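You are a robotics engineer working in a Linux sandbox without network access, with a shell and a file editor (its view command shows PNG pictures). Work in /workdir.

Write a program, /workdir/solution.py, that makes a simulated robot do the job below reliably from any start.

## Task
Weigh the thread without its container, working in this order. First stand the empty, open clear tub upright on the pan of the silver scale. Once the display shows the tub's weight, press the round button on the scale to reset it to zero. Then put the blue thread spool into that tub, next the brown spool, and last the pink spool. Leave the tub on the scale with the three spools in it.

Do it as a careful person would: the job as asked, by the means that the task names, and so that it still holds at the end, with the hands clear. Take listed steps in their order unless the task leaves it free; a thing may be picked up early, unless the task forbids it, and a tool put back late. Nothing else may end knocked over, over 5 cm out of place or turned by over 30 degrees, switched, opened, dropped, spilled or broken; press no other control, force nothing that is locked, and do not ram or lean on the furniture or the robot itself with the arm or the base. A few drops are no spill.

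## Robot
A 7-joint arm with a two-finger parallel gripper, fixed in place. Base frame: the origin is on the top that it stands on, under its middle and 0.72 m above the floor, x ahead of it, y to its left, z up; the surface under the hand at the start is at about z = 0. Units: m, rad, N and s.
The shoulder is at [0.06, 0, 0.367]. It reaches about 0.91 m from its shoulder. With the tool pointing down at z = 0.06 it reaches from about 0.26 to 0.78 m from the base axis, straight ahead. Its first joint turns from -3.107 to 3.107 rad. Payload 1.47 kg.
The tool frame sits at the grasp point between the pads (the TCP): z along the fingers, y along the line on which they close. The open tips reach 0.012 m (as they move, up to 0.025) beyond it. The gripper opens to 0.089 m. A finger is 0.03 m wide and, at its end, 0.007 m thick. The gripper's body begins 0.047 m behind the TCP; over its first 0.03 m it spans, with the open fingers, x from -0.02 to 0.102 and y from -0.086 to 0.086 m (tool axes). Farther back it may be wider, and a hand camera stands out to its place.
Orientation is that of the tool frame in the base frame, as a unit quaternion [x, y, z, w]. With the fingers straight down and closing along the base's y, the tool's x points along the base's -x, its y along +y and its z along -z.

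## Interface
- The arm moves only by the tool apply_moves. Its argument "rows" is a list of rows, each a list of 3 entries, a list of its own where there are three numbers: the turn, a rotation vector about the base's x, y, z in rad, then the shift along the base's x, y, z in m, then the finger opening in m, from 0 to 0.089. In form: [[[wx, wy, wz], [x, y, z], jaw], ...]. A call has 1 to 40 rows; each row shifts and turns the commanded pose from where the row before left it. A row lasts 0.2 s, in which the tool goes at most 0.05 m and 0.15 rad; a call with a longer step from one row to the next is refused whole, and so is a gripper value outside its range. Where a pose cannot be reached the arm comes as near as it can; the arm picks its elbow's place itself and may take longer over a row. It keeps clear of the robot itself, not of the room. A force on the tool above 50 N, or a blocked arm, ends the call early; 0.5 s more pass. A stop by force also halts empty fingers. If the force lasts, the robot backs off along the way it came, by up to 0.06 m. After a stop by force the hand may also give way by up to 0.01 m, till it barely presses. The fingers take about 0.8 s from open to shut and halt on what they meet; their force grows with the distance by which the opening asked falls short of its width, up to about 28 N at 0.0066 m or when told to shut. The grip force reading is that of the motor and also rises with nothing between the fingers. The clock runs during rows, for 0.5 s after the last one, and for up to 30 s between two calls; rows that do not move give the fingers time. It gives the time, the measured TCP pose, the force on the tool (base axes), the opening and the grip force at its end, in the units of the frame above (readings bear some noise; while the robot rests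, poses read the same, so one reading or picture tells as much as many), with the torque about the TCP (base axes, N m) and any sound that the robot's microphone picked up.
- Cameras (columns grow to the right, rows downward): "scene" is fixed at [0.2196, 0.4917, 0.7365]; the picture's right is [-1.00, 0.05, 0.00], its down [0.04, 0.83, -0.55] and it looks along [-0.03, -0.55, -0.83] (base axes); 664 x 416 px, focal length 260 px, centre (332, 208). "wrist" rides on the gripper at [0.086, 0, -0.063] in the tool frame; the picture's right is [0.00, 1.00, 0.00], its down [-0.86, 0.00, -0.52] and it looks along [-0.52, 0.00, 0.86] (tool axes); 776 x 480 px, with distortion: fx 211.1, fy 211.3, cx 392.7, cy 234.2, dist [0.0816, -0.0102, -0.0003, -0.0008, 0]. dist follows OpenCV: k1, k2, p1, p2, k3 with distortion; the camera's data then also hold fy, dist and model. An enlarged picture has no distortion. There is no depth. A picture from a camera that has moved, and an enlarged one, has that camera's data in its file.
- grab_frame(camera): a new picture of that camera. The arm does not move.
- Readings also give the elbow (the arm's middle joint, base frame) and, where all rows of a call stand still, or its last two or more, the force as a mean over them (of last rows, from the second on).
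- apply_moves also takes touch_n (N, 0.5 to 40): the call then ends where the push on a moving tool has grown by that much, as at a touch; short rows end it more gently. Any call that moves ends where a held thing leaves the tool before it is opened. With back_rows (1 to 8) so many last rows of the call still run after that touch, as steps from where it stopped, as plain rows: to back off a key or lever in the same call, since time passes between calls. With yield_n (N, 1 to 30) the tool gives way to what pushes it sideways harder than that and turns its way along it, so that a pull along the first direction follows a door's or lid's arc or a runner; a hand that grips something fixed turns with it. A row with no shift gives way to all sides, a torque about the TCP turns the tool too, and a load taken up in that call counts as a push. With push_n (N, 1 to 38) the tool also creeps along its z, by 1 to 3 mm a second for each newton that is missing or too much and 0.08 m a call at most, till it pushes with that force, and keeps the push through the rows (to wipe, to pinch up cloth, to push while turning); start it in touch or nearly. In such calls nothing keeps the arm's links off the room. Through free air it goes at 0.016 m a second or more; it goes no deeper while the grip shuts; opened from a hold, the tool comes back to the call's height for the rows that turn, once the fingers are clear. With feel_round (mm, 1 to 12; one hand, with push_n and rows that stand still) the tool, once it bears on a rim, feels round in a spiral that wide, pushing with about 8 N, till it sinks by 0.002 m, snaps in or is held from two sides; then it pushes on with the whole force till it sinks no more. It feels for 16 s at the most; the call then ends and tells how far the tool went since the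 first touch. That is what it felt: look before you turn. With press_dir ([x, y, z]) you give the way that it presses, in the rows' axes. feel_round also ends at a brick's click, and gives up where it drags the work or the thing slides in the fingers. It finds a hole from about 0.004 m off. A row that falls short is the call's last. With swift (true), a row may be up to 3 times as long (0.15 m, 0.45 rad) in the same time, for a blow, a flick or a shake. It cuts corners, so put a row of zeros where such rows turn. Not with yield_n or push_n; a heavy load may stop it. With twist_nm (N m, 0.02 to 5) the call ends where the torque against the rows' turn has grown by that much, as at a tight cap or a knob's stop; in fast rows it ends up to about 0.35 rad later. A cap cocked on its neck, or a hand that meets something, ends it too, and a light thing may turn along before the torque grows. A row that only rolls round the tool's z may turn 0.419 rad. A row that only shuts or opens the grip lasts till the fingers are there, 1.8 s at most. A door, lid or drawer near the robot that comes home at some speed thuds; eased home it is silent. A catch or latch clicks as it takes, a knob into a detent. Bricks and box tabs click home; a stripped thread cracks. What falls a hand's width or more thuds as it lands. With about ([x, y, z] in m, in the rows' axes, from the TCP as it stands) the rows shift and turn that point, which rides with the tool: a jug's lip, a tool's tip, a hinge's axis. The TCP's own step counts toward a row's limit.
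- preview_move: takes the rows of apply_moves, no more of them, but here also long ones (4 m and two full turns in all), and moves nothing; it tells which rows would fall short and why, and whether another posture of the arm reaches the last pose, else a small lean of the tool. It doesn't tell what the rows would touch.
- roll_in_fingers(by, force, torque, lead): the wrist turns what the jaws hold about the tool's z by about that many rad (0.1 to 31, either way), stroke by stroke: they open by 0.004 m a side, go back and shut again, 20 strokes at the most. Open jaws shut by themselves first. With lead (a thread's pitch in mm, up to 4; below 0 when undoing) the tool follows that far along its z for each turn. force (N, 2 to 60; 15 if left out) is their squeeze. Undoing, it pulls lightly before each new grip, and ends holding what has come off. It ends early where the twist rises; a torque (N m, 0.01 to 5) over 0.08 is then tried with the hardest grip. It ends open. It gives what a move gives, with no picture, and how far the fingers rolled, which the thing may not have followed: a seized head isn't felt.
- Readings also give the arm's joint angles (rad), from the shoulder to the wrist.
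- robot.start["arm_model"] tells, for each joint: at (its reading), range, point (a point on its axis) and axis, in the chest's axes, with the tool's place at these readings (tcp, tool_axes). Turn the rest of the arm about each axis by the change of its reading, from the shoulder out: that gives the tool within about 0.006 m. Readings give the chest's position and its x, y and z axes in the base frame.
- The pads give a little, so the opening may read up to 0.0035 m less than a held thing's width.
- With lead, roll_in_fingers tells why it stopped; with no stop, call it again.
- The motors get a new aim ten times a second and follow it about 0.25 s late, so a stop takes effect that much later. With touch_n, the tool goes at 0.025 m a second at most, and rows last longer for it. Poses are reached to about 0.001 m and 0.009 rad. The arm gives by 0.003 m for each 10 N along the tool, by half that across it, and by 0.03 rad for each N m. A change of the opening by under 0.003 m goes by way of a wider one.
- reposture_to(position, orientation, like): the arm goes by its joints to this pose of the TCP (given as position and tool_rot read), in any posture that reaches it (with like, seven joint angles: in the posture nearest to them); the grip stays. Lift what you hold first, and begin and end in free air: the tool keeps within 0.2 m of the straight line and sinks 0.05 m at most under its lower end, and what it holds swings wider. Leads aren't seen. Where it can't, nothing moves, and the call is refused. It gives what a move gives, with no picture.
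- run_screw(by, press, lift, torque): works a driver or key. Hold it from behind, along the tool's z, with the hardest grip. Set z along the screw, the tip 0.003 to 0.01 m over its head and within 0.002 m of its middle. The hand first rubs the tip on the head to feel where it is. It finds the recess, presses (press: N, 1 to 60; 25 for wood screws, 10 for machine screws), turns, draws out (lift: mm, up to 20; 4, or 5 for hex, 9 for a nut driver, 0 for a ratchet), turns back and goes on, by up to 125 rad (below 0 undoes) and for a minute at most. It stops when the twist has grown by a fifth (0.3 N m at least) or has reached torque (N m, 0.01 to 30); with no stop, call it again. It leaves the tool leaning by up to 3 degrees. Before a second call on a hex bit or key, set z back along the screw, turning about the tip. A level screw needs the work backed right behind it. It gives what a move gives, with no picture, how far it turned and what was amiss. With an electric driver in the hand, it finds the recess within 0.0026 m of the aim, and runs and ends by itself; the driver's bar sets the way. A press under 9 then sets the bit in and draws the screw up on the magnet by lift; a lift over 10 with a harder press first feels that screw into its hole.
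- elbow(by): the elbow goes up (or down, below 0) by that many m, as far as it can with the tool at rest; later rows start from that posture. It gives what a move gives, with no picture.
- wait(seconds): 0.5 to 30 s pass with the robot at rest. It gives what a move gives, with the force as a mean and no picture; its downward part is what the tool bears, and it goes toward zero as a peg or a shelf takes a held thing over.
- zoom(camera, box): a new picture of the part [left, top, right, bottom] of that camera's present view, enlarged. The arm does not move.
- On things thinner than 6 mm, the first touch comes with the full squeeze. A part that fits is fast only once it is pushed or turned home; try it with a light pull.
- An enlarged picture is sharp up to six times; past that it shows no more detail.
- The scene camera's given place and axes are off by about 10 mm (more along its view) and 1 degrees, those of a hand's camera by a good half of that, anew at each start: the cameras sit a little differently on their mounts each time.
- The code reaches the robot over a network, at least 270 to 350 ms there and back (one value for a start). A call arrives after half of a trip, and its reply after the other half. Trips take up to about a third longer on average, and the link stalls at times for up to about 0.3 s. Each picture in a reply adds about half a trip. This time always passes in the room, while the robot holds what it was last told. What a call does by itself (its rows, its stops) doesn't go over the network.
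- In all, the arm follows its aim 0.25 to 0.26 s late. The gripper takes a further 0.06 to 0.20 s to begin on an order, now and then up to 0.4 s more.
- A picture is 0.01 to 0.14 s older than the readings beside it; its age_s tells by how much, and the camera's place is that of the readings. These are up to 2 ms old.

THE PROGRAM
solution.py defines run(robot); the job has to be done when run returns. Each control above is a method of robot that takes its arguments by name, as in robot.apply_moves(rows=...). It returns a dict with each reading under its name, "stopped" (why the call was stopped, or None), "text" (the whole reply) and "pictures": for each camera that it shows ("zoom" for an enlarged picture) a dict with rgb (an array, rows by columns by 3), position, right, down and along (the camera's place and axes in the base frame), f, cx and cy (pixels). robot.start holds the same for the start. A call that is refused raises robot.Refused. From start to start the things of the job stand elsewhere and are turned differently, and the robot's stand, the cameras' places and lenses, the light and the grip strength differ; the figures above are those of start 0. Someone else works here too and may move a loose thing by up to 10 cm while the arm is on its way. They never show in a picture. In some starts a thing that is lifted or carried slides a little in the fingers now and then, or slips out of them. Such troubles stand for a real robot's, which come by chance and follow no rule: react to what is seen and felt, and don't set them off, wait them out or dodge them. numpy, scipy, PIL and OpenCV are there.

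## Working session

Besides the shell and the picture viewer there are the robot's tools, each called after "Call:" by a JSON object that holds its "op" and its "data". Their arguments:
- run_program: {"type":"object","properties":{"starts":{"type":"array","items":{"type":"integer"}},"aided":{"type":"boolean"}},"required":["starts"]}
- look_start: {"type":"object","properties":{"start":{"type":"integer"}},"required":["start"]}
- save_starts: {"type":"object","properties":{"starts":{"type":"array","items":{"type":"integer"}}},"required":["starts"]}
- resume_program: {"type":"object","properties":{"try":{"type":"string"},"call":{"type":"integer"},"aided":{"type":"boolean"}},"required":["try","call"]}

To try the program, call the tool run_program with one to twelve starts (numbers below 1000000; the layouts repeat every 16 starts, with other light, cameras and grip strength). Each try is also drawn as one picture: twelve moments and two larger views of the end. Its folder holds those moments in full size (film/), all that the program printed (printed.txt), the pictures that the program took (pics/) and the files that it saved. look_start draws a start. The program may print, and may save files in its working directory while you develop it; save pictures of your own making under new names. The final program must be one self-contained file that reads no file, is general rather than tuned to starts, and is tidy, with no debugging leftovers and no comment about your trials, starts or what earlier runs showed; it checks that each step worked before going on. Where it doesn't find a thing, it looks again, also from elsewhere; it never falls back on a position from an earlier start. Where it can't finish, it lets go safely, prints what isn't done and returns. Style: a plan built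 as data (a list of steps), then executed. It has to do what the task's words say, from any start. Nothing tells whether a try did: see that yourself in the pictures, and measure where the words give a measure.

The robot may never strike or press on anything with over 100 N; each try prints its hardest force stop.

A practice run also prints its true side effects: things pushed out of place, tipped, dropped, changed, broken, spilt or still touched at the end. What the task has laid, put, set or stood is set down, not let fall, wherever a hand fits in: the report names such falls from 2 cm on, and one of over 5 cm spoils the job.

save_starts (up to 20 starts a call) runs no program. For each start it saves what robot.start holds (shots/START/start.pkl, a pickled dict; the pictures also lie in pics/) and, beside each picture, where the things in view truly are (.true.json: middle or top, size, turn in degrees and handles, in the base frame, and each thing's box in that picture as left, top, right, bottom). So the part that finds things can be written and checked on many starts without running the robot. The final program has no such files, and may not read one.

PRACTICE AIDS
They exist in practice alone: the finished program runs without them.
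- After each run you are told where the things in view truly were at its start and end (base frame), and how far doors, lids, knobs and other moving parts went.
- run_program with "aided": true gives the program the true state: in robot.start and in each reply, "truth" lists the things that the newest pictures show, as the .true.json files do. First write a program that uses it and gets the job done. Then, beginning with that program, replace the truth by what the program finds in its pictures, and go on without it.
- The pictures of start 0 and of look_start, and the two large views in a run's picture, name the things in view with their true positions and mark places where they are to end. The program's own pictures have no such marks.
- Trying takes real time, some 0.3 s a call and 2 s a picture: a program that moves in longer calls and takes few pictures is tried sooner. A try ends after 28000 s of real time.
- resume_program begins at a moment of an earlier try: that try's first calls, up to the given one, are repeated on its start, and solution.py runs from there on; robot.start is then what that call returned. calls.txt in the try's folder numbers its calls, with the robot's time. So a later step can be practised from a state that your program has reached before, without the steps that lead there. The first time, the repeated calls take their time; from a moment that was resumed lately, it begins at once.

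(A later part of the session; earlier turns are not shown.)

```bash
cd /workdir && sed -n 1,520p dev/p2.py
```

```text
# -------------------------------------------------------------------------------- moving

TRAVEL_HEIGHT = 0.125
FAST, CARRY, SLOW, CREEP = 0.20, 0.12, 0.015, 0.007
POINTING_DOWN = np.diag([1.0, -1.0, -1.0])


class Setback(Exception):
    """A step went wrong in a way that a fresh attempt may mend."""


def tool_axes(heading, pitch, roll=0.0):
    """The camera side of the hand faces heading; pitch swings the fingers out that way."""
    return Rotation.from_euler("ZYX", [heading, -pitch, roll]).as_matrix() @ POINTING_DOWN


def tool_angles(axes):
    heading, pitch, roll = Rotation.from_matrix(axes @ POINTING_DOWN).as_euler("ZYX")
    return heading, -pitch, roll


class Arm:
    """Moves to poses, grips, and takes pictures with the hand camera."""

    def __init__(self, robot):
        self.robot = robot
        self.reading = robot.start
        self.jaw = WIDE_OPEN
        self.loaded = False
        self.mount = np.zeros(6)
        model = robot.start["arm_model"]
        shoulder, elbow, wrist = np.array(model["point"])[[1, 3, 5]]
        hand = model["tcp"] - wrist
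        self.shoulder = shoulder + robot.start["chest position"]
        self.span = np.linalg.norm(elbow - shoulder) + np.linalg.norm(wrist - elbow)
        self.hand_length = abs(hand @ model["axis"][6])
        self.hand_offset = np.sqrt(hand @ hand - self.hand_length ** 2)
        self.first_tool = self.tool
        self.first_view = self.view(robot.start["pictures"]["wrist"])

    @property
    def tool(self):
        axes = Rotation.from_quat(self.reading["tool_rot"]).as_matrix()
        return Pose(np.array(self.reading["position"]), axes)

    @property
    def gap(self):
        return float(np.clip(self.reading["finger_gap"], 0, WIDE_OPEN))

    def bearing(self, point):
        return np.arctan2(point[1] - self.shoulder[1], point[0] - self.shoulder[0])

    def radius(self, point):
        return apart(point, self.shoulder)

    def polar(self, bearing, radius, z):
        return at_height(self.shoulder + radius * unit(bearing), z)

    def slack(self, tool):
        """How far from fully stretched the arm is at this pose."""
        finger = tool.axes[..., 2]
        wrist = tool.position - self.hand_length * finger - self.shoulder
        across = np.linalg.norm(np.cross(wrist, finger), axis=-1) - self.hand_offset
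        return self.span - np.hypot((wrist * finger).sum(-1), across)

    def least_pitch(self, position):
        pitches = np.radians(np.arange(0, 43))
        reached = (p for p in pitches if self.slack(self.outward(position, p)) > 0.007)
        return next(reached, pitches[-1])

    def outward(self, position, pitch=0.0, twist=0.0):
        return Pose(position, tool_axes(self.bearing(position) + twist, pitch))

    def rows(self, goals, speed):
        """Rows that swing round the shoulder through the goals, easing in and out."""
        def coordinates(pose):
            heading, pitch, roll = tool_angles(pose.axes)
            bearing = self.bearing(pose.position)
            return np.array([bearing, self.radius(pose.position), pose.position[2],
                             wrap(heading - bearing), pitch, roll])

        rows, last = [], self.tool
        for goal in goals:
            start = coordinates(last)
            change = coordinates(goal) - start
            length = np.linalg.norm(change[:3] * [start[1] + max(change[1], 0), 1, 1])
            angle = np.linalg.norm(change[3:] + [change[0], 0, 0])
            if length < 0.0003 and angle < 0.003:
                continue
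            pace = np.r_[0.5, np.ones(int(max(length / (0.2 * speed), angle / 0.12))), 0.5]
            for share in np.cumsum(pace) / pace.sum():
                bearing, radius, z, twist, pitch, roll = start + share * change
                pose = Pose(self.polar(bearing, radius, z), tool_axes(bearing + twist, pitch, roll))
                rotation = Rotation.from_matrix(pose.axes @ last.axes.T).as_rotvec()
                rows.append([rotation.tolist(), (pose.position - last.position).tolist(), self.jaw])
                last = pose
        return rows + [self.still_row()]

    def still_row(self):
        return [[0.0, 0.0, 0.0], [0.0, 0.0, 0.0], self.jaw]

    def reaches(self, *goals):
        """Whether the arm can pass through these poses from its present posture."""
        rows = self.rows(goals, FAST)
        merged = []
        for part in np.array_split(np.arange(len(rows)), min(len(rows), 40)):
            rotation = Rotation.identity()
            for i in part:
                rotation = Rotation.from_rotvec(rows[i][0]) * rotation
            shift = np.sum([rows[i][1] for i in part], axis=0)
            merged.append([rotation.as_rotvec().tolist(), shift.tolist(), self.jaw])
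        return "fall short" not in self.robot.preview_move(rows=merged)["text"]

    def move(self, *goals, speed=FAST, touch=None):
        """Go through the goals. With touch (N), stop at a contact and tell whether there was one."""
        rows = self.rows(goals, speed)
        options = {"touch_n": touch} if touch else {}
        for first in range(0, len(rows), 40):
            self.reading = self.robot.apply_moves(rows=rows[first:first + 40], **options)
            stopped = self.reading["stopped"]
            if self.loaded and not self.holds():
                raise Setback("it slipped out of the fingers")
            if stopped and touch:
                return True
            if stopped:
                raise Setback(stopped)
            if "out of reach" in self.reading["text"]:
                break
        if np.linalg.norm(self.tool.position - goals[-1].position) > 0.006:
            raise Setback("the arm fell short of its aim")
        return False

    def travel(self, goal, speed=FAST, height=TRAVEL_HEIGHT):
        """Go up, across and down."""
        self.move(self.tool.raised_to(height), goal.raised_to(height), goal, speed=speed)

    def grip(self, jaw):
        self.jaw = float(min(jaw, WIDE_OPEN))
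        self.reading = self.robot.apply_moves(rows=[self.still_row()] * 2)

    def release(self, jaw):
        self.loaded = False
        if jaw != self.jaw:
            self.grip(jaw)

    def holds(self):
        return self.gap > self.jaw + 0.0008 and self.reading["grasp_force"] > 2.0

    def wait(self, seconds):
        self.reading = self.robot.wait(seconds=seconds)

    def twisted(self):
        """Whether the joints have wound into a posture that costs reach."""
        base, _, upper, _, fore, wrist, roll = self.reading["joint angles"]
        return max(abs(base), abs(upper)) > 2.75 or abs(fore) > 1.5 or wrist < -0.1 or abs(roll) > 2

    def untwist(self):
        """Take up the plain posture, elbow up, high over the table in front of the robot."""
        self.move(self.tool.raised_to(0.25))
        home = self.polar(np.clip(self.bearing(self.tool.position), -0.3, 0.3), 0.48, 0.34)
        nearer = Pose(home, self.tool.axes)
        if self.reaches(nearer):
            self.move(nearer)
        orientation = Rotation.from_matrix(self.outward(home).axes).as_quat()
        self.reading = self.robot.reposture_to(
            position=home.tolist(), orientation=orientation.tolist(),
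            like=[float(self.bearing(home)), 0.0, 0.0, 2.0, 0.0, 1.1, 0.0])

    def view(self, picture):
        return View(picture, self.tool, self.gap, self.mount)

    def look_wide(self):
        return self.view(self.robot.grab_frame(camera="wrist")["pictures"]["wrist"])

    def look_at(self, point, half):
        """An enlarged picture of what lies within half of the point."""
        lens = self.first_view
        same_in_hand = self.first_tool.point(self.tool.local(point))
        size = np.array(lens.rgb.shape[1::-1])
        reach = np.minimum(max(half / lens.pixel_size(same_in_hand), 40), size / 2)
        middle = np.clip(lens.project(same_in_hand), reach, size - reach)
        box = [int(edge) for edge in (*(middle - reach), *(middle + reach))]
        return self.view(self.robot.zoom(camera="wrist", box=box)["pictures"]["zoom"])


# ------------------------------------------------------------------------ keeping clear

def box_distance(points, half_x, half_y, corner):
    """Signed level distance from a rounded rectangle."""
    x, y = abs(points[..., 0]) - half_x + corner, abs(points[..., 1]) - half_y + corner
    return np.hypot(np.maximum(x, 0), np.maximum(y, 0)) + np.minimum(np.maximum(x, y), 0) - corner


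def scale_distance(points):
    return np.maximum(box_distance(points, *SCALE_HALF, 0.018), points[..., 2])


def button_distance(points):
    return np.maximum(apart(points, BUTTON) - BUTTON_RADIUS, points[..., 2] - BUTTON[2]) - 0.003


def closed_tub_distance(points):
    return np.maximum(box_distance(points, 0.060, 0.045, 0.018), points[..., 2] - 0.044)


def open_tub_distance(points):
    flare = np.interp(points[..., 2], (0.0, 0.032, TUB_HEIGHT), (0.0, 0.0055, 0.008))
    wall = abs(box_distance(points, 0.046 + flare, 0.031 + flare, 0.012)) - 0.001
    return np.maximum(wall, points[..., 2] - TUB_HEIGHT)


def spool_distance(points):
    return np.maximum(np.hypot(points[..., 0], points[..., 1]) - SPOOL_RADIUS,
                      abs(points[..., 2]) - SPOOL_HALF)


def hand_spheres(tools, gaps):
    """Centres and radii of spheres that cover the hand at these openings, and the wrist."""
    groups = []
    for gap in gaps:
        groups += [(part, 0.0) for part in hand_parts(gap, (7, 2, 4))[:4]]
    groups += [(part, 0.004) for part in hand_parts(max(gaps), (3, 5, 2))[4:]]
    groups.append((np.array(list(product((0.06, 0.08, 0.1), (-0.025, 0, 0.025), [-0.055]))), 0.014))
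    groups.append((np.array(list(product([-0.03], (-0.02, 0.02), (-0.11, -0.15, -0.19)))), 0.04))
    centres = tools.place(np.vstack([points for points, _ in groups]))
    finger = tools.axes[..., 2]
    below = finger * finger[:, 2:] - UP
    below /= np.maximum(np.linalg.norm(below, axis=1, keepdims=True), 1e-6)
    wrist = tools.position - 0.247 * finger + 0.076 * below
    radii = np.concatenate([np.full(len(points), radius) for points, radius in groups])
    return np.concatenate([centres, wrist[:, None]], axis=1), np.r_[radii, 0.07]


def room(centres, radii, obstacles):
    """For each set of spheres, the least distance to the table or to an obstacle."""
    distances = [distance(pose.local(centres)) for distance, pose in obstacles]
    return (np.min([centres[..., 2]] + distances, axis=0) - radii).min(-1)


# ------------------------------------------------------------------------------- the job

# Places to look over the table from: bearing, radius, height and pitch of the tool.
SURVEYS = (
    ((0.6, 0.50, 0.32, 0.45), (0.1, 0.58, 0.32, 0.55), (-0.45, 0.48, 0.32, 0.35),
     (-0.8, 0.36, 0.32, 0.15), (-0.05, 0.37, 0.32, 0.15)),
    ((-1.2, 0.40, 0.28, 0.15), (-0.7, 0.58, 0.28, 0.40), (-0.15, 0.68, 0.28, 0.55),
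     (0.35, 0.70, 0.28, 0.55), (0.7, 0.60, 0.32, 0.30), (0.25, 0.42, 0.28, 0.15)),
)
# Views of the button for calibration: twist of the hand, the tool's offset along and
# across its heading, and its height.
CALIBRATION_VIEWS = ((-1.2, -0.01, 0.07, 0.12), (0.0, -0.03, 0.0, 0.30),
                     (0.0, 0.0, -0.09, 0.12), (1.2, -0.05, -0.06, 0.12))
TUB_SQUEEZE, SPOOL_SQUEEZE = 0.0725, 0.019  # the tub's thin walls bear only a light grip
SPOOL_GAP, SPOOL_RELEASE = 2 * SPOOL_RADIUS, 0.036
PITCH_LIMITS = np.radians([-30, 52])
PITCH_IN_TUB = np.radians(21)
TUB_CARRY, SPOOL_CARRY = 0.064, 0.080  # height of the underside of what is carried
TUB_YAWS = np.radians(np.arange(0, 180, 6))
TABLE_MIDDLE, TABLE_HALF = np.array([0.45, 0.0, 0.0]), 0.62


class Job:
    """What is known about the things on the table, and the steps that act on them."""

    def __init__(self, robot):
        self.arm = Arm(robot)
        self.scale = None
        self.things = {}      # "tub" or a colour -> the pose in which it was last seen
        self.closed_tubs = []
        self.on_table = []    # places where something was seen standing on the table
        self.overview = []    # pictures of the whole table, as long as they are up to date
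        self.table_views = []
        self.surveys = 0
        self.presses = 0
        self.held = None      # name of the thing in the hand
        self.in_hand = None   # its pose in the tool frame
        self.taken_at = None  # the tool's pose when it was picked up

    # Finding things.

    def survey(self):
        """Look over the whole table, each time from other places than the time before."""
        stations = SURVEYS[self.surveys % len(SURVEYS)]
        self.surveys += 1
        views = []
        for bearing, radius, z, pitch in stations:
            self.arm.travel(self.arm.outward(self.arm.polar(bearing, radius, z), pitch))
            views.append(self.arm.look_wide())
        self.overview = views

    def look_from_above(self, point, half, height=0.135, sides=(-0.08, 0.08)):
        """Close pictures of a place, one from each sideways offset."""
        arm = self.arm
        pitch = np.clip(1.6 * (arm.radius(point) - 0.5), 0, 0.44)
        radius = np.clip(arm.radius(point) - 0.02, 0.28, 0.70)
        views = []
        for side in sides:
            arm.travel(arm.outward(arm.polar(arm.bearing(point) + side / min(radius, 0.42), radius, height), pitch))
            views.append(arm.look_at(point, half))
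        return views

    def note(self, name, pose):
        self.things[name] = pose
        if pose.position[2] < (0.005 if name == "tub" else 0.027):
            self.on_table.append(pose.position[:2])

    def suspects(self, name):
        """Where the overview seems to show this thing, the likeliest first, with scores."""
        if name == "tub":
            seeds = search_outline(self.overview, TUB_OUTLINE, TABLE_MIDDLE, TABLE_HALF, 0.002, TUB_YAWS, 6)
            seeds += search_outline(self.overview, TUB_OUTLINE, self.scale.position, 0.2, 0.002, TUB_YAWS, 1)
            fits = [fit_level(self.overview, TUB_OUTLINE, seed) for seed in seeds]
        else:
            fits = []
            for seed in search_thread(self.overview, name, TABLE_MIDDLE + SPOOL_HALF * UP, TABLE_HALF, 5):
                fit = fit_spool(self.overview, name, level(seed), [0.005] * 3, [0] * 3)
                fits.append((fit.pose, fit.score))
        fits = [fit for fit in fits if fit[1] > 0.25 and 0.14 < self.arm.radius(fit[0].position) < 1.0
                and abs(self.arm.bearing(fit[0].position)) < 1.5]
        return sorted(fits, key=lambda fit: -fit[1])[:4]

    def recognise_tub(self, views, centre, half):
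        """The pose of the open tub near centre; tubs with a lid are noted and passed over."""
        fits = [fit_level(views, TUB_OUTLINE, seed) for z in (0.0, SCALE_HEIGHT)
                for seed in search_outline(views, TUB_OUTLINE, at_height(centre, z), half + 0.05, 0.0015, TUB_YAWS, 3)]
        passed = []
        for pose, score in sorted(fits, key=lambda fit: -fit[1]):
            if score < 0.25 or any(apart(pose.position, place) < 0.04 for place in passed):
                continue
            if score < 0.85:
                leaning, better = fit_leaning_tub(views, pose)
                if better > score + 0.12:
                    pose, score = leaning, better
            if score < 0.7:
                continue
            lid = fit_level(views, np.vstack([LID_OUTLINE, TUB_BODY]), pose)[1] - score
            self.closed_tubs = [tub for tub in self.closed_tubs if apart(tub.position, pose.position) > 0.04]
            if lid < -0.12:
                return pose
            self.closed_tubs.append(pose)
            passed.append(pose.position)
        return None

    def recognise_spool(self, colour, views, centre, half):
        """The pose of this spool near centre, whether it stands, lies or leans."""
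        seeds = search_thread(views, colour, at_height(centre, 0.028), half, 2)
        if colour in self.things and apart(self.things[colour].position, centre) < half:
            seeds.insert(0, self.things[colour].position)
        fits = []
        for seed in seeds:
            fits.append(fit_spool(views, colour, level(seed), (0.004, 0.004, 0.007), (0, 0, 0)))
            if fits[-1].sure:
                return fits[-1].pose
            fits += [fit_spool(views, colour, Pose(seed, turn(np.pi / 2 * unit(yaw))),
                               (0.005, 0.005, 0.01), (0, 0, 0.3)) for yaw in np.arange(4) * np.pi / 4]
            if best_of(fits).sure:
                return best_of(fits).pose
        fits += [fit_spool(views, colour, fit.pose, [0.004] * 3, [0.25] * 3) for fit in fits if fit.thread > 0.3]
        return best_of(fits).pose if fits and best_of(fits).likely else None

    def inspect(self, name, point):
        """Look closely for a thing and its neighbours round a place; give the names of those seen."""
        half = 0.15
        views = self.look_from_above(point, half)
        at_tub = name == "tub" or apart(point, self.things["tub"].position) < 0.09
        found = {"tub": self.recognise_tub(views, point, half)} if at_tub else {}
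        for colour in THREADS:
            near = colour in self.things and apart(self.things[colour].position, point) < half
            if colour == name or near and (at_tub or not self.in_tub(colour)):
                found[colour] = self.recognise_spool(colour, views, point, half)
        for other, pose in found.items():
            if pose is not None:
                self.note(other, pose)
        return {other for other, pose in found.items() if pose is not None}

    def sees(self, name, point):
        """Whether a thing is round this place; one seen well off the middle gets a second look."""
        if name not in self.inspect(name, point):
            return False
        found = self.things[name].position
        return apart(found, point) < 0.06 or name in self.inspect(name, found)

    def locate(self, name):
        """Find a thing afresh: where it was last seen, else wherever a survey suggests."""
        if name in self.things:
            if self.sees(name, self.things[name].position):
                return
            self.overview = []
        if not self.overview:
            self.survey()
        if not any(self.sees(name, pose.position) for pose, _ in self.suspects(name)):
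            self.overview = []
            raise Setback("it is not to be seen")

    def follow(self, name):
        """Measure a thing again from where the hand is; give how far it is from its noted place."""
        last = self.things[name]
        if name == "tub":
            view = self.arm.look_at(last.point(0.02 * UP), 0.075)
            pose, score = fit_level([view], TUB_OUTLINE, last)
        else:
            view = self.arm.look_at(last.position, 0.04)
            pose, thread, contour = fit_spool([view], name, last, (0.002, 0.002, 0), (0, 0, 0.03))
            score = max(thread, contour)
        if score < 0.55 or apart(pose.position, last.position) > 0.008:
            raise Setback("something is no longer where it was")
        self.things[name] = pose
        return pose.position - last.position

    def read_display(self):
        """The characters on the display; the same picture shows whether the scale has moved."""
        for side in (0.0, -0.07, 0.07, 0.0):
            view, = self.look_from_above(self.scale.point(PANEL), 0.075, TRAVEL_HEIGHT, [side])
            button, match = find_button(view, self.scale)
            characters, _ = find_characters(view, button, self.scale.yaw)
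            if match < 0.45 or apart(button, self.scale.point(BUTTON)) > 0.005:
                self.find_scale()
            elif len(characters) > 1:
                return characters
        raise Setback("the display cannot be read")

    def in_tub(self, colour):
        if colour not in self.things or "tub" not in self.things:
            return False
        local = self.things["tub"].local(self.things[colour].position)
        return box_distance(local, 0.046, 0.031, 0.01) < 0 and local[2] < TUB_HEIGHT

    def tub_on_pan(self):
        tub = self.things["tub"]
        foot = self.scale.local(tub.place(loop(0.046, 0.031, 0.01, (0, 0, 0), 32)[:, :3])) - PAN
        return tub.tilt < 0.1 and np.all(abs(foot) < (*PAN_HALF, 0.006))

    # Planning where the hand goes.

    def obstacles(self, but):
        found = [(scale_distance, self.scale), (button_distance, self.scale)]
        found += [(closed_tub_distance, pose) for pose in self.closed_tubs]
        return found + [(open_tub_distance if name == "tub" else spool_distance, pose)
                        for name, pose in self.things.items() if name != but]

    def best_reachable(self, tools, costs):
        """The index of the cheapest pose that the arm can come down to."""
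        costs = np.where(self.arm.slack(tools) > 0.002, costs, np.inf)
        for _ in range(10):
            i = np.argmin(costs)
            if not np.isfinite(costs[i]):
                break
            tool = tools.pick(i)
            if self.arm.reaches(self.arm.tool.raised_to(TRAVEL_HEIGHT), tool.raised_to(TRAVEL_HEIGHT), tool):
                return i
            costs += 0.3 * (abs(tools.axes - tool.axes).max((1, 2)) < 0.05)
            costs[i] = np.inf
        raise Setback("there is no free pose for the hand within reach")

    def pan_target(self):
        """Where the tub is to stand: the pan's middle, or a little nearer at the edge of reach."""
        middle = self.scale.point(PAN)
        if self.arm.least_pitch(middle + TUB_HEIGHT * UP) > 0:
            return middle - 0.008 * unit(self.arm.bearing(middle))
        return middle

    def tub_grasp(self):
        """A grasp across the tub's rim."""
        tub = self.things["tub"]
        least = self.arm.least_pitch(self.pan_target() + 0.03 * UP)
        tools, costs = [], []
        for flip, lean, along, z in product((0, np.pi), (0, 0.12, 0.25, 0.4, -0.15),
                                            (0, -0.012, 0.012, -0.024, 0.024), (0.034, 0.044)):
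            tool = tub @ Pose(np.array([along, 0, z]), tool_axes(flip, least + lean))
            twist = wrap(tool_angles(tool.axes)[0] - self.arm.bearing(tool.position))
            tools.append(tool)
            costs.append(0.2 * abs(twist) + 3 * abs(lean) + 20 * abs(along) + 30 * z)
        tools = batch(tools)
        free = room(*hand_spheres(tools, [WIDE_OPEN]), self.obstacles("tub"))
        return tools.pick(self.best_reachable(tools, costs + 300 * np.maximum(0.005 - free, 0)))

    def spool_grasp(self, colour):
        """A grasp of the spool, and the opening with which to come down to it."""
        spool = self.things[colour]
        tools, costs = zip(*(self.standing_grasps(spool) if spool.tilt < 0.6 else self.lying_grasps(spool)))
        tools, openings = batch(tools), (0.052, SPOOL_RELEASE)
        free = np.array([room(*hand_spheres(tools, (opening, SPOOL_GAP)), self.obstacles(colour))
                         for opening in openings])
        choice = np.argmax(np.minimum(free, 0.006) - [[0], [0.001]], axis=0)
        free = np.choose(choice, free)
        costs = costs + 100 * np.maximum(0.006 - free, 0) + 150 * np.maximum(0.007 - self.arm.slack(tools), 0)
        best = self.best_reachable(tools, np.where(free > 0.0005, costs + 0.1 * choice, np.inf))
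        return tools.pick(best), openings[choice[best]]

    def standing_grasps(self, spool):
        """Grasps of the upper flange, with their costs."""
        arm, tub = self.arm, self.things["tub"].position
        top = spool.position + (SPOOL_HALF - 0.002) * spool.axes[:, 2] * np.sign(spool.axes[2, 2])
        least = arm.least_pitch(tub + 0.031 * unit(arm.bearing(tub)) + 0.04 * UP)
        heading = arm.bearing(top)
        if spool.tilt > 0.1:
            heading += wrap(2 * (np.arctan2(spool.axes[1, 2], spool.axes[0, 2]) - heading)) / 2
        bites = ((0.0, 0.022), (0.0, 0.016), (0.004, 0.011), (0.008, 0.006))
        for twist, pitch, (side, depth) in product(np.radians([0, -30, 30, -60, 60, -90, 90]),
                                                   np.arange(least, PITCH_LIMITS[1], 0.05), bites):
            axes = tool_axes(heading + twist, pitch)
            tool = Pose(top - axes @ [side, 0, tip_reach(SPOOL_GAP) - depth], axes)
            yield tool, (0.2 + spool.tilt) * abs(twist) + pitch + (pitch > PITCH_IN_TUB) - 60 * depth

    def lying_grasps(self, spool):
        """Grasps across a lying spool, with costs that favour those which can stand it up."""
        low, high = PITCH_LIMITS
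        axis = np.arctan2(spool.axes[1, 2], spool.axes[0, 2])
        for flip, pitch, roll in product((0, np.pi), np.linspace(low, high, 12), (0, -0.2, 0.2, -0.4, 0.4)):
            axes = tool_axes(axis + flip, pitch, roll)
            along = spool.axes[:, 2] * np.cos(flip)
            corners = np.vstack(hand_parts(SPOOL_GAP)[:2]) - tip_reach(SPOOL_GAP) * UP
            depth = (SPOOL_RADIUS - 0.003 + (corners @ axes[2]).min()) / -axes[2, 2]
            twist = abs(wrap(axis + flip - self.arm.bearing(spool.position)))
            lean = np.pi / 2 - max(high - pitch, pitch - low)
            if depth < 0.001 or twist > 2.7:
                continue
            for shift in (0.012, 0.0):
```

```bash
cd /workdir && sed -n 520,914p dev/p2.py; cat dev/wrap.py; cat dev/build.sh dev/show.py dev/lg.py dev/f.sh dev/pr.sh
```

```text
            for shift in (0.012, 0.0):
                point = spool.position + shift * along * np.sign((low + high) / 2 - pitch)
                tool = Pose(point - axes[:, 2] * (tip_reach(SPOOL_GAP) - depth), axes)
                effort = 2 * lean + 0.2 * (pitch > 0) if lean < 0.3 else 2 + abs(pitch)
                yield tool, effort + 0.15 * twist + 3 * abs(roll) - 30 * shift

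    def upright_pitch(self):
        """The pitch of the hand at which the held spool stands upright."""
        x, _, z = self.in_hand.axes[:, 2]
        middle = PITCH_LIMITS.mean()
        return middle + wrap(2 * (np.arctan2(x, -z) - middle)) / 2

    def tool_to_rest(self, spot, heading, pitch):
        """The tool's pose at which the held spool rests on this spot."""
        spool = Pose(np.zeros(3), tool_axes(heading, pitch)) @ self.in_hand
        return Pose(spot + resting_height(spool) * UP - spool.position, tool_axes(heading, pitch))

    def room_in_tub(self, places, height=0.0):
        """The room that hand and held spool have at places (along, across, twist) in the tub."""
        spots, headings = zip(*[self.tub_spot(place) for place in places])
        spots = np.array(spots) + height * UP
        tools = batch([self.tool_to_rest(*pair, self.upright_pitch()) for pair in zip(spots, headings)])
        obstacles = self.obstacles(self.held)
        spools = [obstacle for obstacle in obstacles if obstacle[0] is spool_distance]
        skin = spots[:, None] + np.vstack([circle(SPOOL_RADIUS, z, 24)[:, :3] for z in (0.005, 0.014, 0.03)])
        return np.min([room(*hand_spheres(tools, (SPOOL_RELEASE, SPOOL_GAP)), obstacles),
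                       room(skin, 0.0, obstacles), room(skin, 0.0012, spools)], axis=0)

    def tub_spot(self, place):
        """A place in the tub as a point of its floor and a heading of the hand."""
        tub = self.things["tub"]
        bearing = self.arm.bearing(tub.position)
        along, across, twist = place
        return tub.point([along, across, TUB_FLOOR]), bearing + wrap(2 * (tub.yaw - bearing)) / 2 + twist

    def choose_places(self):
        """Where the held spool passes the rim, comes down and ends: the tub fills from one end."""
        others = [self.things["tub"].local(self.things[colour].position)[0]
                  for colour in THREADS if colour != self.held and self.in_tub(colour)]
        places = np.array(list(product(np.linspace(-0.032, 0.032, 33), np.linspace(-0.016, 0.016, 9),
                                       (0, -0.4, 0.4, -np.pi / 2, np.pi / 2))))
        down = places[np.argmax(self.room_in_tub(places) - abs(places) @ [0.001, 0.15, 0.004])]
        around = down + list(product(np.linspace(-0.006, 0.006, 13), (-0.004, 0, 0.004), [0]))
        entry = around[np.argmax(self.room_in_tub(around, 0.028) - abs(around - down) @ [0.1, 0.5, 0])]
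        if len(others) == len(THREADS) - 1:
            return entry, down, down
        toward = np.mean(others) if others else self.things["tub"].local(self.arm.shoulder)[0]
        slide = down + np.outer(np.arange(0, 0.06, 0.0005), [np.sign(toward - down[0]), 0, 0])
        return entry, down, slide[np.argmax(self.room_in_tub(slide[1:]) < 0.0008)]

    def free_spots(self):
        """Bare places on the table, between things that were seen standing on it."""
        points = grid(TABLE_MIDDLE, 0.0, TABLE_HALF, TABLE_HALF, 0.003)
        busy, seen = 0.0, 0.0
        for view in self.table_views:
            rgb, valid = view.from_above(points)
            valid = ndimage.binary_erosion(valid, iterations=3)
            slope = ndimage.gaussian_gradient_magnitude(np.log(rgb.mean(-1) + 10), 0.7)
            busy, seen = busy + valid * (slope > 0.012), seen + valid
        bare = ndimage.distance_transform_edt(busy < 0.5 * seen) * 0.003 > 0.03
        sides = ConvexHull(self.on_table).equations
        inside = (points[..., :2] @ sides[:, :2].T + sides[:, 2]).max(-1) < -0.005
        radius = self.arm.radius(points)
        return points[::7, ::7][(bare & inside & (radius > 0.33) & (radius < 0.70))[::7, ::7]]

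    # Handling things.

    def pick_up(self, name, grasp, opening, squeeze, width):
        """Come down round a thing, checking on the way that it is still there, and lift it."""
        arm = self.arm
        pose = self.things[name]
        if name == "tub":
            outline = pose.place(TUB_OUTLINE[:, :3])[:, 2]
            bottom, top, carry = outline.min(), outline.max(), TUB_CARRY
        else:
            bottom, top = pose.position[2] + resting_height(pose) * np.array([-1, 1])
            carry = SPOOL_CARRY
        tips = grasp.place(np.vstack(hand_parts(opening)[:2]))[:, 2].min()
        arm.jaw = opening
        arm.travel(grasp.shifted((max(top, 2 * SPOOL_HALF) + 0.01 - tips) * UP))
        grasp = grasp.shifted(self.follow(name))
        arm.move(Pose(at_height(grasp.position, arm.tool.position[2]), grasp.axes))
        if arm.move(grasp, speed=SLOW, touch=2.5) and arm.tool.position[2] > grasp.position[2] + 0.003:
            raise Setback("the hand met something on its way down")
        shift = self.follow(name)
        if np.linalg.norm(shift) > 0.002:
            arm.move(grasp.shifted(shift), speed=SLOW, touch=2.5)
        arm.grip(squeeze)
        if not arm.holds() or abs(arm.gap - width) > 0.006:
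            arm.release(opening)
            raise Setback("the fingers did not shut on it")
        arm.loaded = True
        self.held, self.taken_at = name, arm.tool
        self.in_hand = arm.tool.inverse() @ self.things[name]
        arm.move(arm.tool.shifted(max(carry - bottom, 0.02) * UP), speed=CARRY)

    def measure_in_hand(self):
        """See how the spool sits in the fingers now, since it may have slid."""
        tool = self.arm.tool
        expected = tool @ self.in_hand
        view = self.arm.look_at(expected.position, 0.04)
        spread = (0.005, 0.001, 0.005)
        slid = fit_spool([view], self.held, expected, spread, (0, 0, 0), tool.axes)
        swung = best_of(
            fit_spool([view], self.held, Pose(expected.position, turn(swing * tool.axes[:, 1]) @ expected.axes),
                      spread, (0, 0.15, 0), tool.axes) for swing in (0, -0.5, 0.5))
        if swung.sure and swung.score > slid.score + 0.12:
            self.in_hand = tool.inverse() @ swung.pose
        elif slid.contour > 0.6 and np.linalg.norm(slid.pose.position - expected.position) > 0.003:
            self.in_hand = tool.inverse() @ slid.pose

    def touch_down(self, goal):
        """Lower what is held until it bears; give by how much it stays above the goal."""
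        arm = self.arm
        near = goal.shifted(0.004 * UP)
        if arm.tool.position[2] < near.position[2] + 0.002 or not arm.move(near, speed=SLOW, touch=2.0):
            arm.move(goal.shifted(-0.01 * UP), speed=CREEP, touch=2.0)
        return arm.tool.position[2] - goal.position[2]

    def let_go(self, opening):
        arm = self.arm
        self.things[self.held] = arm.tool @ self.in_hand
        if self.things[self.held].tilt < 0.4:
            self.things[self.held] = level(self.things[self.held].position, self.things[self.held].yaw)
        self.held = None
        arm.release(opening)
        arm.move(arm.tool.raised_to(TRAVEL_HEIGHT), speed=0.06)

    def stand_on_table(self):
        """Set the held spool down on a bare spot, upright if the wrist allows, for a new grasp."""
        arm = self.arm
        upright = self.upright_pitch()
        pitch = np.clip(upright, *PITCH_LIMITS)
        stands = abs(pitch - upright) < 0.38
        if not stands:
            pitch = upright - np.copysign(np.pi / 2, upright)
        spots = self.free_spots()
        if not len(spots):
            raise Setback("there is no bare spot on the table")
        obstacles = self.obstacles(self.held)
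        space = np.min([distance(pose.local(spots + 0.01 * UP)) for distance, pose in obstacles], axis=0)
        tools, costs = [], []
        for (spot, around), twist in product(zip(spots, space), np.radians([0, -45, 45, -90, 90])):
            tools.append(self.tool_to_rest(spot, arm.bearing(spot) + twist, pitch))
            handy = 0.1 * abs(twist) if stands else np.cos(twist) + 3 * abs(arm.radius(spot) - 0.48)
            costs.append(apart(spot, arm.tool.position) + 15 * max(0.07 - around, 0) + handy)
        tools = batch(tools)
        free = room(*hand_spheres(tools, [0.052]), obstacles)
        costs = np.where(free > 0.002, costs + 100 * np.maximum(0.01 - free, 0), np.inf)
        goal = tools.pick(self.best_reachable(tools, costs))
        arm.travel(goal.shifted(0.02 * UP), CARRY, max(arm.tool.position[2], goal.position[2] + SPOOL_CARRY))
        self.touch_down(goal)
        self.let_go(0.052)

    def lower_into_tub(self):
        """Stand the held spool on the tub's floor; tell whether it sat in the hand well enough."""
        arm = self.arm

        def tool_at(place, height):
            pitch = np.clip(self.upright_pitch(), -PITCH_IN_TUB, PITCH_IN_TUB)
            spot, heading = self.tub_spot(place)
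            least = arm.least_pitch(self.tool_to_rest(spot, heading, pitch).position)
            if least > 0:
                pitch = max(pitch, least - 0.03)
            return self.tool_to_rest(spot + height * UP, heading, pitch)

        tub = self.things["tub"]
        side = np.copysign(0.07, tub.local(arm.tool.position)[1])
        over = SPOOL_CARRY - tub.position[2] - TUB_FLOOR
        arm.move(tool_at((0, side, 0), over), speed=CARRY)
        self.follow("tub")
        self.measure_in_hand()
        if abs(self.upright_pitch()) > PITCH_IN_TUB + 0.15:
            return False
        entry, down, end = self.choose_places()
        arm.move(arm.tool.raised_to(tool_at(entry, over).position[2]), tool_at(entry, over), speed=CARRY)
        if arm.move(tool_at(entry, 0.032), tool_at(down, 0.014), tool_at(down, 0.005), speed=0.02, touch=2.0):
            self.measure_in_hand()
            if arm.tool.position[2] > tool_at(down, 0.008).position[2]:
                raise Setback("the spool met something above the tub's floor")
            arm.move(arm.tool.shifted(0.005 * UP), speed=SLOW)
        arm.move(tool_at(end, 0.004), speed=SLOW, touch=3.0)
        self.touch_down(tool_at(end, 0.0))
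        self.let_go(SPOOL_RELEASE)
        return True

    def recover(self):
        """After a setback: put back what is still held, and rise clear with open fingers."""
        arm = self.arm
        if self.held and arm.holds():
            try:
                arm.travel(self.taken_at.shifted(0.025 * UP), CARRY)
                self.touch_down(self.taken_at)
            except Setback:
                if arm.holds():
                    arm.move(Pose(at_height(arm.tool.position, 0.02), arm.tool.axes), speed=SLOW, touch=2.0)
            self.let_go(arm.gap + 0.014)
        elif self.held:
            self.things[self.held] = level(at_height(arm.tool.position, SPOOL_HALF))
            self.held = None
            arm.loaded = False
        arm.move(arm.tool.raised_to(TRAVEL_HEIGHT), speed=CARRY)
        arm.release(WIDE_OPEN)

    # The steps of the plan. Each raises a Setback unless it sees that it has worked.

    def find_scale(self):
        """Find the scale by its outline and button, and calibrate the camera on its panel."""
        self.survey()
        yaws = np.radians(np.arange(0, 360, 4))
        seeds = search_outline(self.overview, SCALE_OUTLINE, TABLE_MIDDLE + SCALE_HEIGHT * UP, TABLE_HALF, 0.003, yaws, 5)
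        fits = sorted((fit_level(self.overview, SCALE_OUTLINE, seed) for seed in seeds), key=lambda fit: -fit[1])
        for side, (rough, score) in product((0.0, -0.08), fits[:3]):
            if score < 0.7 * fits[0][1] or abs(self.arm.bearing(rough.position)) > 1.5:
                continue
            nearer = rough.position - 0.02 * unit(self.arm.bearing(rough.position))
            view, = self.look_from_above(nearer, 0.17, 0.2, [side])
            for scale in (rough, level(rough.position, rough.yaw + np.pi)):
                button, match = find_button(view, scale)
                if match > 0.5 and len(find_characters(view, button, scale.yaw)[0]) > 1:
                    return self.calibrate(scale.shifted(button - scale.point(BUTTON)), view)
        raise Setback("it is not to be seen")

    def calibrate(self, scale, first):
        arm = self.arm
        middle = scale.point(PANEL)
        views = [first]
        for twist, along, across, z in CALIBRATION_VIEWS:
            place = middle + turn((arm.bearing(middle) + twist) * UP) @ [along, across, 0]
            place = arm.polar(arm.bearing(place), np.clip(arm.radius(place), 0.3, 0.68), z)
            arm.travel(arm.outward(place, 0.0 if twist else 0.15, twist))
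            views.append(arm.look_at(middle, 0.08))
        sightings = []
        for view in views:
            button, match = find_button(view, scale)
            characters, points = find_characters(view, button, scale.yaw)
            if match > 0.45 and len(characters) > 1 and view.sample(view.valid, points).all():
                marks = np.array([button, points[characters[0]].mean(0), points[characters[-1]].mean(0)])
                sightings.append((view, marks, view.project(marks)))
        for count in range(len(sightings), 2, -1):
            mount, misfit = min(map(solve_mount, combinations(sightings, count)), key=lambda fit: fit[1])
            if misfit < 1.0:
                break
        else:
            raise Setback("too few pictures of its panel agree")
        arm.mount = mount
        for view in views + self.overview:
            view.remount(mount)
        scale = scale.shifted(find_button(sightings[-1][0], scale)[0] - scale.point(BUTTON))
        self.scale, _ = fit_level(views, SCALE_OUTLINE, scale)
        self.on_table += list(self.scale.place(SCALE_OUTLINE[:, :3])[:, :2])
        self.table_views = self.overview
        for colour in THREADS:
            for pose, score in self.suspects(colour)[:1]:
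                if score > 0.6 and colour not in self.things:
                    self.note(colour, level(at_height(pose.position, SPOOL_HALF)))

    def stand_tub(self):
        arm = self.arm
        self.locate("tub")
        self.pick_up("tub", self.tub_grasp(), WIDE_OPEN, TUB_SQUEEZE, 0.077)
        spot = self.pan_target()
        flip = 0.0 if self.in_hand.axes[0, 0] > 0 else np.pi
        goal = level(spot, arm.bearing(spot) + flip) @ self.in_hand.inverse()
        arm.travel(goal.shifted(0.02 * UP), CARRY, arm.tool.position[2])
        self.touch_down(goal)
        self.let_go(WIDE_OPEN)
        self.locate("tub")
        if not self.tub_on_pan():
            raise Setback("the tub does not stand on the pan")

    def await_weight(self):
        """Wait until the display shows the same weight, other than zero, twice running."""
        before = None
        for _ in range(5):
            characters = self.read_display()
            ink = np.any(characters, axis=0)
            steady = before is not None and (ink & before).sum() > 0.75 * (ink | before).sum()
            if steady and not shows_zero(characters):
                return
            before = ink
            self.arm.wait(0.8)
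        raise Setback("the display shows no steady weight")

    def tare(self):
        arm = self.arm
        if self.presses and shows_zero(self.read_display()):
            return
        button = self.scale.point(BUTTON)
        pitch = arm.least_pitch(button + 0.02 * UP)
        axes = arm.outward(button, pitch).axes
        lowest = [-0.01 if pitch > 0.04 else 0.0, 0.0, tip_reach(0.0)]
        touching = Pose(button - axes @ lowest, axes)
        arm.grip(0.0)
        arm.travel(touching.shifted(0.008 * UP))
        arm.move(touching.shifted(-0.007 * UP), speed=CREEP, touch=5.0 + min(self.presses, 3) * 2)
        self.presses += 1
        arm.move(arm.tool.raised_to(TRAVEL_HEIGHT))
        arm.grip(WIDE_OPEN)
        if not shows_zero(self.read_display()):
            raise Setback("the display does not show zero")

    def keep_tub_on_pan(self):
        self.locate("tub")
        if not self.tub_on_pan():
            self.read_display()
        if not self.tub_on_pan():
            self.stand_tub()

    def add_spool(self, colour):
        """Put a spool into the tub, by way of the table if it lies or needs a slanted grasp."""
        for _ in range(4):
            self.locate(colour)
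            try:
                grasp, opening = self.spool_grasp(colour)
            except Setback:
                if self.in_tub(colour):
                    return
                raise
            self.pick_up(colour, grasp, opening, SPOOL_SQUEEZE, SPOOL_GAP)
            if abs(self.upright_pitch()) <= PITCH_IN_TUB + 0.02 and self.lower_into_tub():
                if colour in self.inspect(colour, self.things["tub"].position) and self.in_tub(colour):
                    return
                raise Setback("the spool is not seen in the tub")
            self.measure_in_hand()
            self.stand_on_table()
            self.arm.release(WIDE_OPEN)
            if self.arm.twisted():
                self.arm.untwist()
        raise Setback("the spool would not stand upright")

    def check_result(self):
        """See the tub on the pan with all spools in it, and a weight on the display."""
        seen = self.inspect("tub", self.things["tub"].position)
        if "tub" not in seen or not self.tub_on_pan():
            raise Setback("the tub is not on the pan")
        for colour in THREADS:
            if colour not in seen:
                self.locate(colour)
            if not self.in_tub(colour):
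                self.add_spool(colour)
        if shows_zero(self.read_display()):
            raise Setback("the display shows no weight")

    def attempt(self, step):
        """Carry out a step, trying again after setbacks; tell whether it got done."""
        for attempt in range(step.attempts):
            try:
                if attempt:
                    self.recover()
                if self.arm.twisted() or attempt > 1:
                    self.arm.untwist()
                if attempt and step.needs_tub:
                    self.keep_tub_on_pan()
                step.action(self, *step.arguments)
                return True
            except (Setback, self.arm.robot.Refused) as setback:
                print(f"{step.name}: {setback}")
        return False

    def withdraw(self):
        try:
            self.recover()
            self.arm.move(self.arm.tool.raised_to(0.22))
        except (Setback, self.arm.robot.Refused) as setback:
            print(f"withdraw the hand: {setback}")


class Step(NamedTuple):
    name: str
    action: object
    arguments: tuple = ()
    attempts: int = 3
    needs_tub: bool = True


PLAN = [
    Step("find the scale", Job.find_scale, attempts=4, needs_tub=False),
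    Step("stand the tub on the pan", Job.stand_tub, attempts=7, needs_tub=False),
    Step("wait for the tub's weight", Job.await_weight),
    Step("reset the scale to zero", Job.tare, attempts=4),
    Step("put the blue spool into the tub", Job.add_spool, ("blue",), attempts=8),
    Step("put the brown spool into the tub", Job.add_spool, ("brown",), attempts=8),
    Step("put the pink spool into the tub", Job.add_spool, ("pink",), attempts=8),
    Step("check the result", Job.check_result, attempts=2),
]


def run(robot):
    job = Job(robot)
    for index, step in enumerate(PLAN):
        if not job.attempt(step):
            print("Not done:", "; ".join(left.name for left in PLAN[index:]))
            break
    job.withdraw()


# ---- development logging
import pickle as _pk, time as _tm, traceback as _tb, builtins as _bi
np.set_printoptions(precision=4, suppress=True, linewidth=200)
_OUT = open('out.txt', 'w'); _LOG = []; _T = {'truth': []}
def _w(*a): _OUT.write(' '.join(str(x) for x in a) + '\n'); _OUT.flush()
def print(*a): _w('PRINT', *a)
def _s(x):
    if isinstance(x, Pose): return f'<{x.position} y{np.degrees(x.yaw):.0f} t{np.degrees(x.tilt):.0f}>' if x.position.ndim == 1 else '<batch>'
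    if isinstance(x, (tuple, list)): return '(' + ', '.join(_s(i) for i in x[:5]) + ')'
    if isinstance(x, np.ndarray): return str(x) if x.size < 8 else f'arr{x.shape}'
    if isinstance(x, (float, np.floating)): return f'{x:.3f}'
    if isinstance(x, View): return f'V{getattr(x, "idx", "")}'
    return '' if isinstance(x, (Job, Arm)) else str(x)[:80]
def _err(p, tub):
    c = [t for t in _T['truth'] if t['name'] == ('sorting tub' if tub else 'thread spool')]
    if not c or p is None: return ''
    q = p.point(0.02 * UP) if tub else p.position
    t = min(c, key=lambda t: np.linalg.norm(q - t['centre']))
    return f"ERR {((q - t['centre']) * 1000).round(1)} tilt {t['tilt']}"
def _trace(owner, name, extra=None):
    f = owner[name] if isinstance(owner, dict) else getattr(owner, name)
    def g(*a, **k):
        t0 = _tm.process_time()
        try: r = f(*a, **k)
        except Setback as e: _w(' !', name, e); raise
        _w(' #', name, _s([x for x in a if not isinstance(x, (Job, Arm))][:3]), '->', _s(r), extra(a, r) if extra else '', f'{_tm.process_time() - t0:.1f}s'); return r
    if isinstance(owner, dict): owner[name] = g
    else: setattr(owner, name, g)
for _n in ('fit_level', 'fit_leaning_tub', 'fit_spool', 'find_button', 'shows_zero'): _trace(globals(), _n)
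for _n in ('suspects', 'choose_places', 'touch_down', 'spool_grasp', 'tub_grasp', 'free_spots', 'stand_on_table', 'attempt', 'inspect'): _trace(Job, _n)
_trace(Job, 'recognise_tub', lambda a, r: _err(r, True)); _trace(Job, 'recognise_spool', lambda a, r: _err(r, False))
_trace(Job, 'follow', lambda a, r: _err(a[0].things[a[1]], a[1] == 'tub'))
_trace(Job, 'measure_in_hand', lambda a, r: _s(a[0].in_hand) + _err(a[0].arm.tool @ a[0].in_hand, False))
_view = Arm.view
def _v(self, picture):
    v = _view(self, picture); v.idx = len(_LOG)
    _LOG.append(dict(tag='/'.join(f.name for f in _tb.extract_stack()[-6:-1] if f.name != 'g'), pic=dict(picture, rgb=cv2.imencode('.png', picture['rgb'])[1]), truth=_T['truth'], pose=tuple(self.tool), gap=self.gap, mount=self.mount))
    return v
Arm.view = _v
class _Robot:
    def __init__(self, r): self.r = r; self.start = r.start; self.Refused = r.Refused
    def __getattr__(self, n):
        def f(**k):
            r = getattr(self.r, n)(**k)
            if r.get('pictures') and 'truth' in r: _T['truth'] = r['truth']
            if 'position' in r: _w(n[:5], r['t'], len(k.get('rows', [])), k.get('touch_n', ''), r['position'], np.degrees(tool_angles(Rotation.from_quat(r['tool_rot']).as_matrix())).round(), r['finger_gap'], r['grasp_force'], np.round(r['joint angles'], 1), (r['stopped'] or '')[:50], [(a, r[a]) for a in r if a not in self.start and a != 'truth' and not a.startswith(('joints allow', 'stopped', 'mean f'))] or '')
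            elif n == 'preview_move': _w('preview', r['text'][:200])
            return r
        return f
_run = run
def run(robot):
    try: _run(_Robot(robot))
    finally: _pk.dump(_LOG, open('log.pkl', 'wb'))
#!/bin/bash
cd /workdir
cat dev/p1.py dev/p2.py > dev/sol.py
if [ "$1" = final ]; then cp dev/sol.py solution.py; else cat dev/sol.py dev/wrap.py $1 > solution.py; fi
python3 -m py_compile solution.py
import sys
from lg import *
out=sys.argv[1]; cols=int(sys.argv[2]); sc=float(sys.argv[3]); ims=[];lab=[]
for a in sys.argv[4:]:
    d,ix=a.split(':'); L=load('runs/'+d)
    for i in ix.split(','):
        r=range(int(i.split('-')[0]),int(i.split('-')[-1])+1)
        for j in r:
            if j<len(L): ims.append(L[j]['pic']['rgb']); lab.append(f"{d} V{j} {L[j]['tag'].split('/')[-2]}")
mont(ims,out,cols,sc,lab)
import pickle,cv2,numpy as np,sys,glob
sys.path.insert(0,'/workdir/dev'); sys.path.insert(0,'/workdir')
from mont import mont
np.set_printoptions(precision=4,suppress=True,linewidth=200)
def load(d,tags=None):
    L=pickle.load(open(d+'/log.pkl','rb'))
    for i,e in enumerate(L): e['i']=i
    L=[e for e in L if tags is None or e['tag'] in tags]
    for e in L: e['pic']['rgb']=cv2.imdecode(e['pic']['rgb'],1)
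    return L
def tr(e,n): return [t for t in e['truth'] if t['name']==n]
#!/bin/bash
sed -n $2p /workdir/runs/$1/out.txt | grep -v "${3:-fit_level\|fit_spool}\|None  0\|^preview every\|# inspect\|# attempt" | sed 's/ \[[-0-9. ]*\] *\(stopped.*\)\?$/ \1/; s/  [0-9.]*s$//' | cut -c1-${4:-165}
#!/bin/bash
grep -n "PRINT" /workdir/runs/$1_start*/out.txt /dev/null | sed 's/.workdir.runs...._//; s/out.txt://' | cut -c1-200; date
```

```bash
cd /workdir && ls runs/008_start29 runs/008_start29/film | head -40; bash dev/f.sh 008_start29 1,140 | tail -90
```

```text
runs/008_start29:
calls.txt
film
film.png
log.pkl
out.txt
pics
printed.txt
solution.py

runs/008_start29/film:
00_0s.png
01_20s.png
02_44s.png
03_72s.png
04_91s.png
05_114s.png
06_138s.png
07_165s.png
08_194s.png
09_237s.png
10_284s.png
11_338s.png
apply 0.9 1  [0.4335, 0.3117, 0.3595] [180.  -0.   0.] 0.0888 0.0 
apply 3.4 7  [0.5194, 0.1421, 0.3375] [180.  -0.   0.] 0.0888 0.0 
repos 7.6 0  [0.5185, 0.1418, 0.34] [17. -0.  0.] 0.0888 0.0 
apply 9.8 7  [0.4705, 0.2794, 0.3179] [35. 26. -0.] 0.0888 0.1 
apply 13.1 10  [0.6411, 0.059, 0.3222] [ 5. 32.  0.] 0.0888 0.1 
apply 16.6 11  [0.489, -0.2066, 0.3193] [-25.  20.  -0.] 0.0888 0.1 
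apply 19.6 8  [0.3122, -0.2571, 0.3221] [-46.   9.  -0.] 0.0888 0.0 
apply 22.7 9  [0.4273, -0.0216, 0.321] [-3.  9. -0.] 0.0888 0.0 
apply 27.6 10  [0.3161, 0.2098, 0.199] [39.  0.  0.] 0.0888 0.1 
 # find_button (V6, <[0.3459 0.2326 0.018 ] y48 t0>) -> ([0.4436 0.2158 0.021 ], 0.841)
apply 32.2 16  [0.4619, 0.2545, 0.1193] [-37.  -0.  -0.] 0.0888 0.1 
apply 36.3 14  [0.3994, 0.1815, 0.2991] [28.  9.  0.] 0.0888 0.0 
apply 39.6 10  [0.4668, 0.114, 0.1193] [16.  8. -0.] 0.0888 0.0 
apply 44.3 17  [0.4921, 0.1544, 0.1207] [88. -0. -0.] 0.0888 0.0 
 # find_button (V6, <[0.3431 0.2314 0.018 ] y48 t0>) -> ([0.4436 0.2158 0.021 ], 0.836)
 # find_button (V7, <[0.3431 0.2314 0.018 ] y48 t0>) -> ([0.4449 0.2195 0.021 ], 0.769)
 # find_button (V8, <[0.3431 0.2314 0.018 ] y48 t0>) -> ([0.4435 0.2166 0.021 ], 0.816)
 # find_button (V9, <[0.3431 0.2314 0.018 ] y48 t0>) -> ([0.4431 0.217  0.021 ], 0.722)
 # find_button (V10, <[0.3431 0.2314 0.018 ] y48 t0>) -> ([0.4441 0.2129 0.021 ], 0.756)
 # find_button (V10, <[0.3431 0.2314 0.018 ] y48 t0>) -> ([0.4466 0.2161 0.021 ], 0.758)
 # suspects (blue) -> ((<[0.5171 0.1514 0.0211] y0 t0>, 1.234), (<[0.5689 0.5039 0.0249] y0 t0>, 0.274))
 # suspects (brown) -> ((<[0.6055 0.2455 0.0216] y0 t0>, 1.147))
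 # suspects (pink) -> ((<[0.4493 0.0566 0.0207] y0 t0>, 1.197))
 # suspects (tub) -> ((<[ 0.3322 -0.1425  0.    ] y104 t0>, 1.069), (<[0.2561 0.0844 0.    ] y143 t0>, 0.745), (<[0.266  0.0765 0.018 ] y143 t0>, 0.545), (<[0.2313 0
apply 57.3 24  [0.2665, -0.198, 0.1354] [-44.   0.   0.] 0.0888 0.2 
apply 60.0 7  [0.3443, -0.0574, 0.1387] [-11.   0.  -0.] 0.0888 0.1 
 # recognise_tub ((V11, V12), [ 0.3322 -0.1425  0.    ], 0.150) -> <[ 0.3323 -0.1424  0.    ] y104 t0> ERR [ 0.3 -1.4 -0. ] tilt 0 0.8s
 # tub_grasp () -> <[ 0.3323 -0.1424  0.034 ] y-76 t0>
apply 65.5 15  [0.3313, -0.1439, 0.0577] [-76.  -0.   0.] 0.0888 0.1 
PRINT stand the tub on the pan: the arm fell short of its aim
apply 67.3 5  [0.3311, -0.1434, 0.1277] [-77.  -0.   0.] 0.0888 0.1 
apply 69.5 7  [0.2699, -0.1981, 0.1354] [-43.  -0.  -0.] 0.0888 0.0 
apply 72.2 7  [0.3417, -0.0582, 0.1338] [-12.  -0.   0.] 0.0888 0.0 
 # recognise_tub ((V13, V14), [ 0.3323 -0.1424  0.    ], 0.150) -> <[ 0.3325 -0.1426  0.    ] y104 t0> ERR [ 0.5 -1.6  0. ] tilt 0 0.8s
 # tub_grasp () -> <[ 0.3325 -0.1426  0.034 ] y-76 t0>
apply 77.6 15  [0.3298, -0.1433, 0.0664] [-76.  -0.  -0.] 0.0888 0.1 
 # follow (tub) -> [-0.0002  0.0009  0.    ] ERR [ 0.3 -0.7 -0. ] tilt 0 0.1s
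apply 79.6 3  [0.3319, -0.1415, 0.0662] [-76.  -0.  -0.] 0.0888 0.1 
apply 83.0 13 2.5 [0.334, -0.141, 0.0344] [-76.  -0.  -0.] 0.0888 0.1 
 # follow (tub) -> [-0.0003 -0.0012  0.    ] ERR [ 0.  -1.9 -0. ] tilt 0 0.1s
apply 85.5 2  [0.3342, -0.141, 0.0361] [-76.   0.   0.] 0.0757 12.0 
apply 87.3 5  [0.3317, -0.1416, 0.0984] [-76.   0.  -0.] 0.0757 9.0 
apply 91.0 24  [0.3873, 0.1154, 0.0986] [3. 0. 0.] 0.0728 0.1 stopped in row 15: the held thing left the tool; t 
PRINT stand the tub on the pan: it slipped out of the fingers
apply 92.7 4  [0.3871, 0.1148, 0.1248] [3. 0. 0.] 0.0728 0.2 
apply 94.3 2  [0.3872, 0.1149, 0.1248] [3. 0. 0.] 0.0891 0.0 
apply 96.3 6  [0.3872, 0.1146, 0.2536] [3. 0. 0.] 0.0891 0.0 
apply 98.6 6  [0.5184, 0.1409, 0.3359] [3. 0. 0.] 0.0891 0.0 
repos 99.9 0  [0.5183, 0.1418, 0.3401] [17.  0.  0.] 0.0891 0.2 
apply 102.5 9  [0.3839, 0.0312, 0.1357] [ 6. -0.  0.] 0.0891 0.0 
apply 105.2 7  [0.3337, 0.1803, 0.1357] [33.  0. -0.] 0.0891 0.0 
 # fit_leaning_tub ((V17, V18), <[0.2532 0.0867 0.    ] y143 t0>) -> (<[ 0.2549  0.0845 -0.0001] y146 t3>, 0.837)
 # fit_leaning_tub ((V17, V18), <[0.331  0.1901 0.    ] y140 t0>) -> (<[0.3279 0.1954 0.0076] y138 t9>, 0.339)
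 # fit_leaning_tub ((V17, V18), <[0.3891 0.0154 0.018 ] y13 t0>) -> (<[0.3885 0.0404 0.0197] y14 t39>, 0.517)
 # recognise_tub ((V17, V18), [0.3873 0.1154 0.0215], 0.150) -> None
 # recognise_spool (pink, (V17, V18), [0.3873 0.1154 0.0215]) -> <[0.4505 0.0553 0.0202] y0 t0> ERR [ 0.5 -1.7 -1.8] tilt 0 0.1s
apply 113.8 21  [0.2062, -0.372, 0.2791] [-69.   8.   0.] 0.0891 0.0 
apply 117.3 11  [0.502, -0.3752, 0.2785] [-40.  23.  -0.] 0.0891 0.1 
apply 121.0 12  [0.7328, -0.1018, 0.2798] [-8. 32. -0.] 0.0891 0.1 
apply 124.5 11  [0.7172, 0.2391, 0.2823] [20. 32.  0.] 0.0891 0.0 
apply 127.7 9  [0.5193, 0.3891, 0.3181] [40. 17. -0.] 0.0891 0.1 
apply 131.2 11  [0.4681, 0.1023, 0.2802] [15.  8.  0.] 0.0891 0.0 
 # suspects (tub) -> ((<[0.2532 0.0862 0.    ] y143 t0>, 0.599), (<[0.2694 0.0847 0.018 ] y143 t0>, 0.406), (<[0.4377 0.2087 0.    ] y48 t0>, 0.387))
apply 137.8 8  [0.3367, 0.0375, 0.1375] [ 8.  0. -0.] 0.0891 0.0 
apply 140.6 7  [0.2734, 0.1827, 0.1334] [40.  0.  0.] 0.0891 0.1 
```

```bash
cd /workdir && python3 dev/show.py /tmp/a.png 4 0.6 008_start29:12-23
```

```text
(no output)
```

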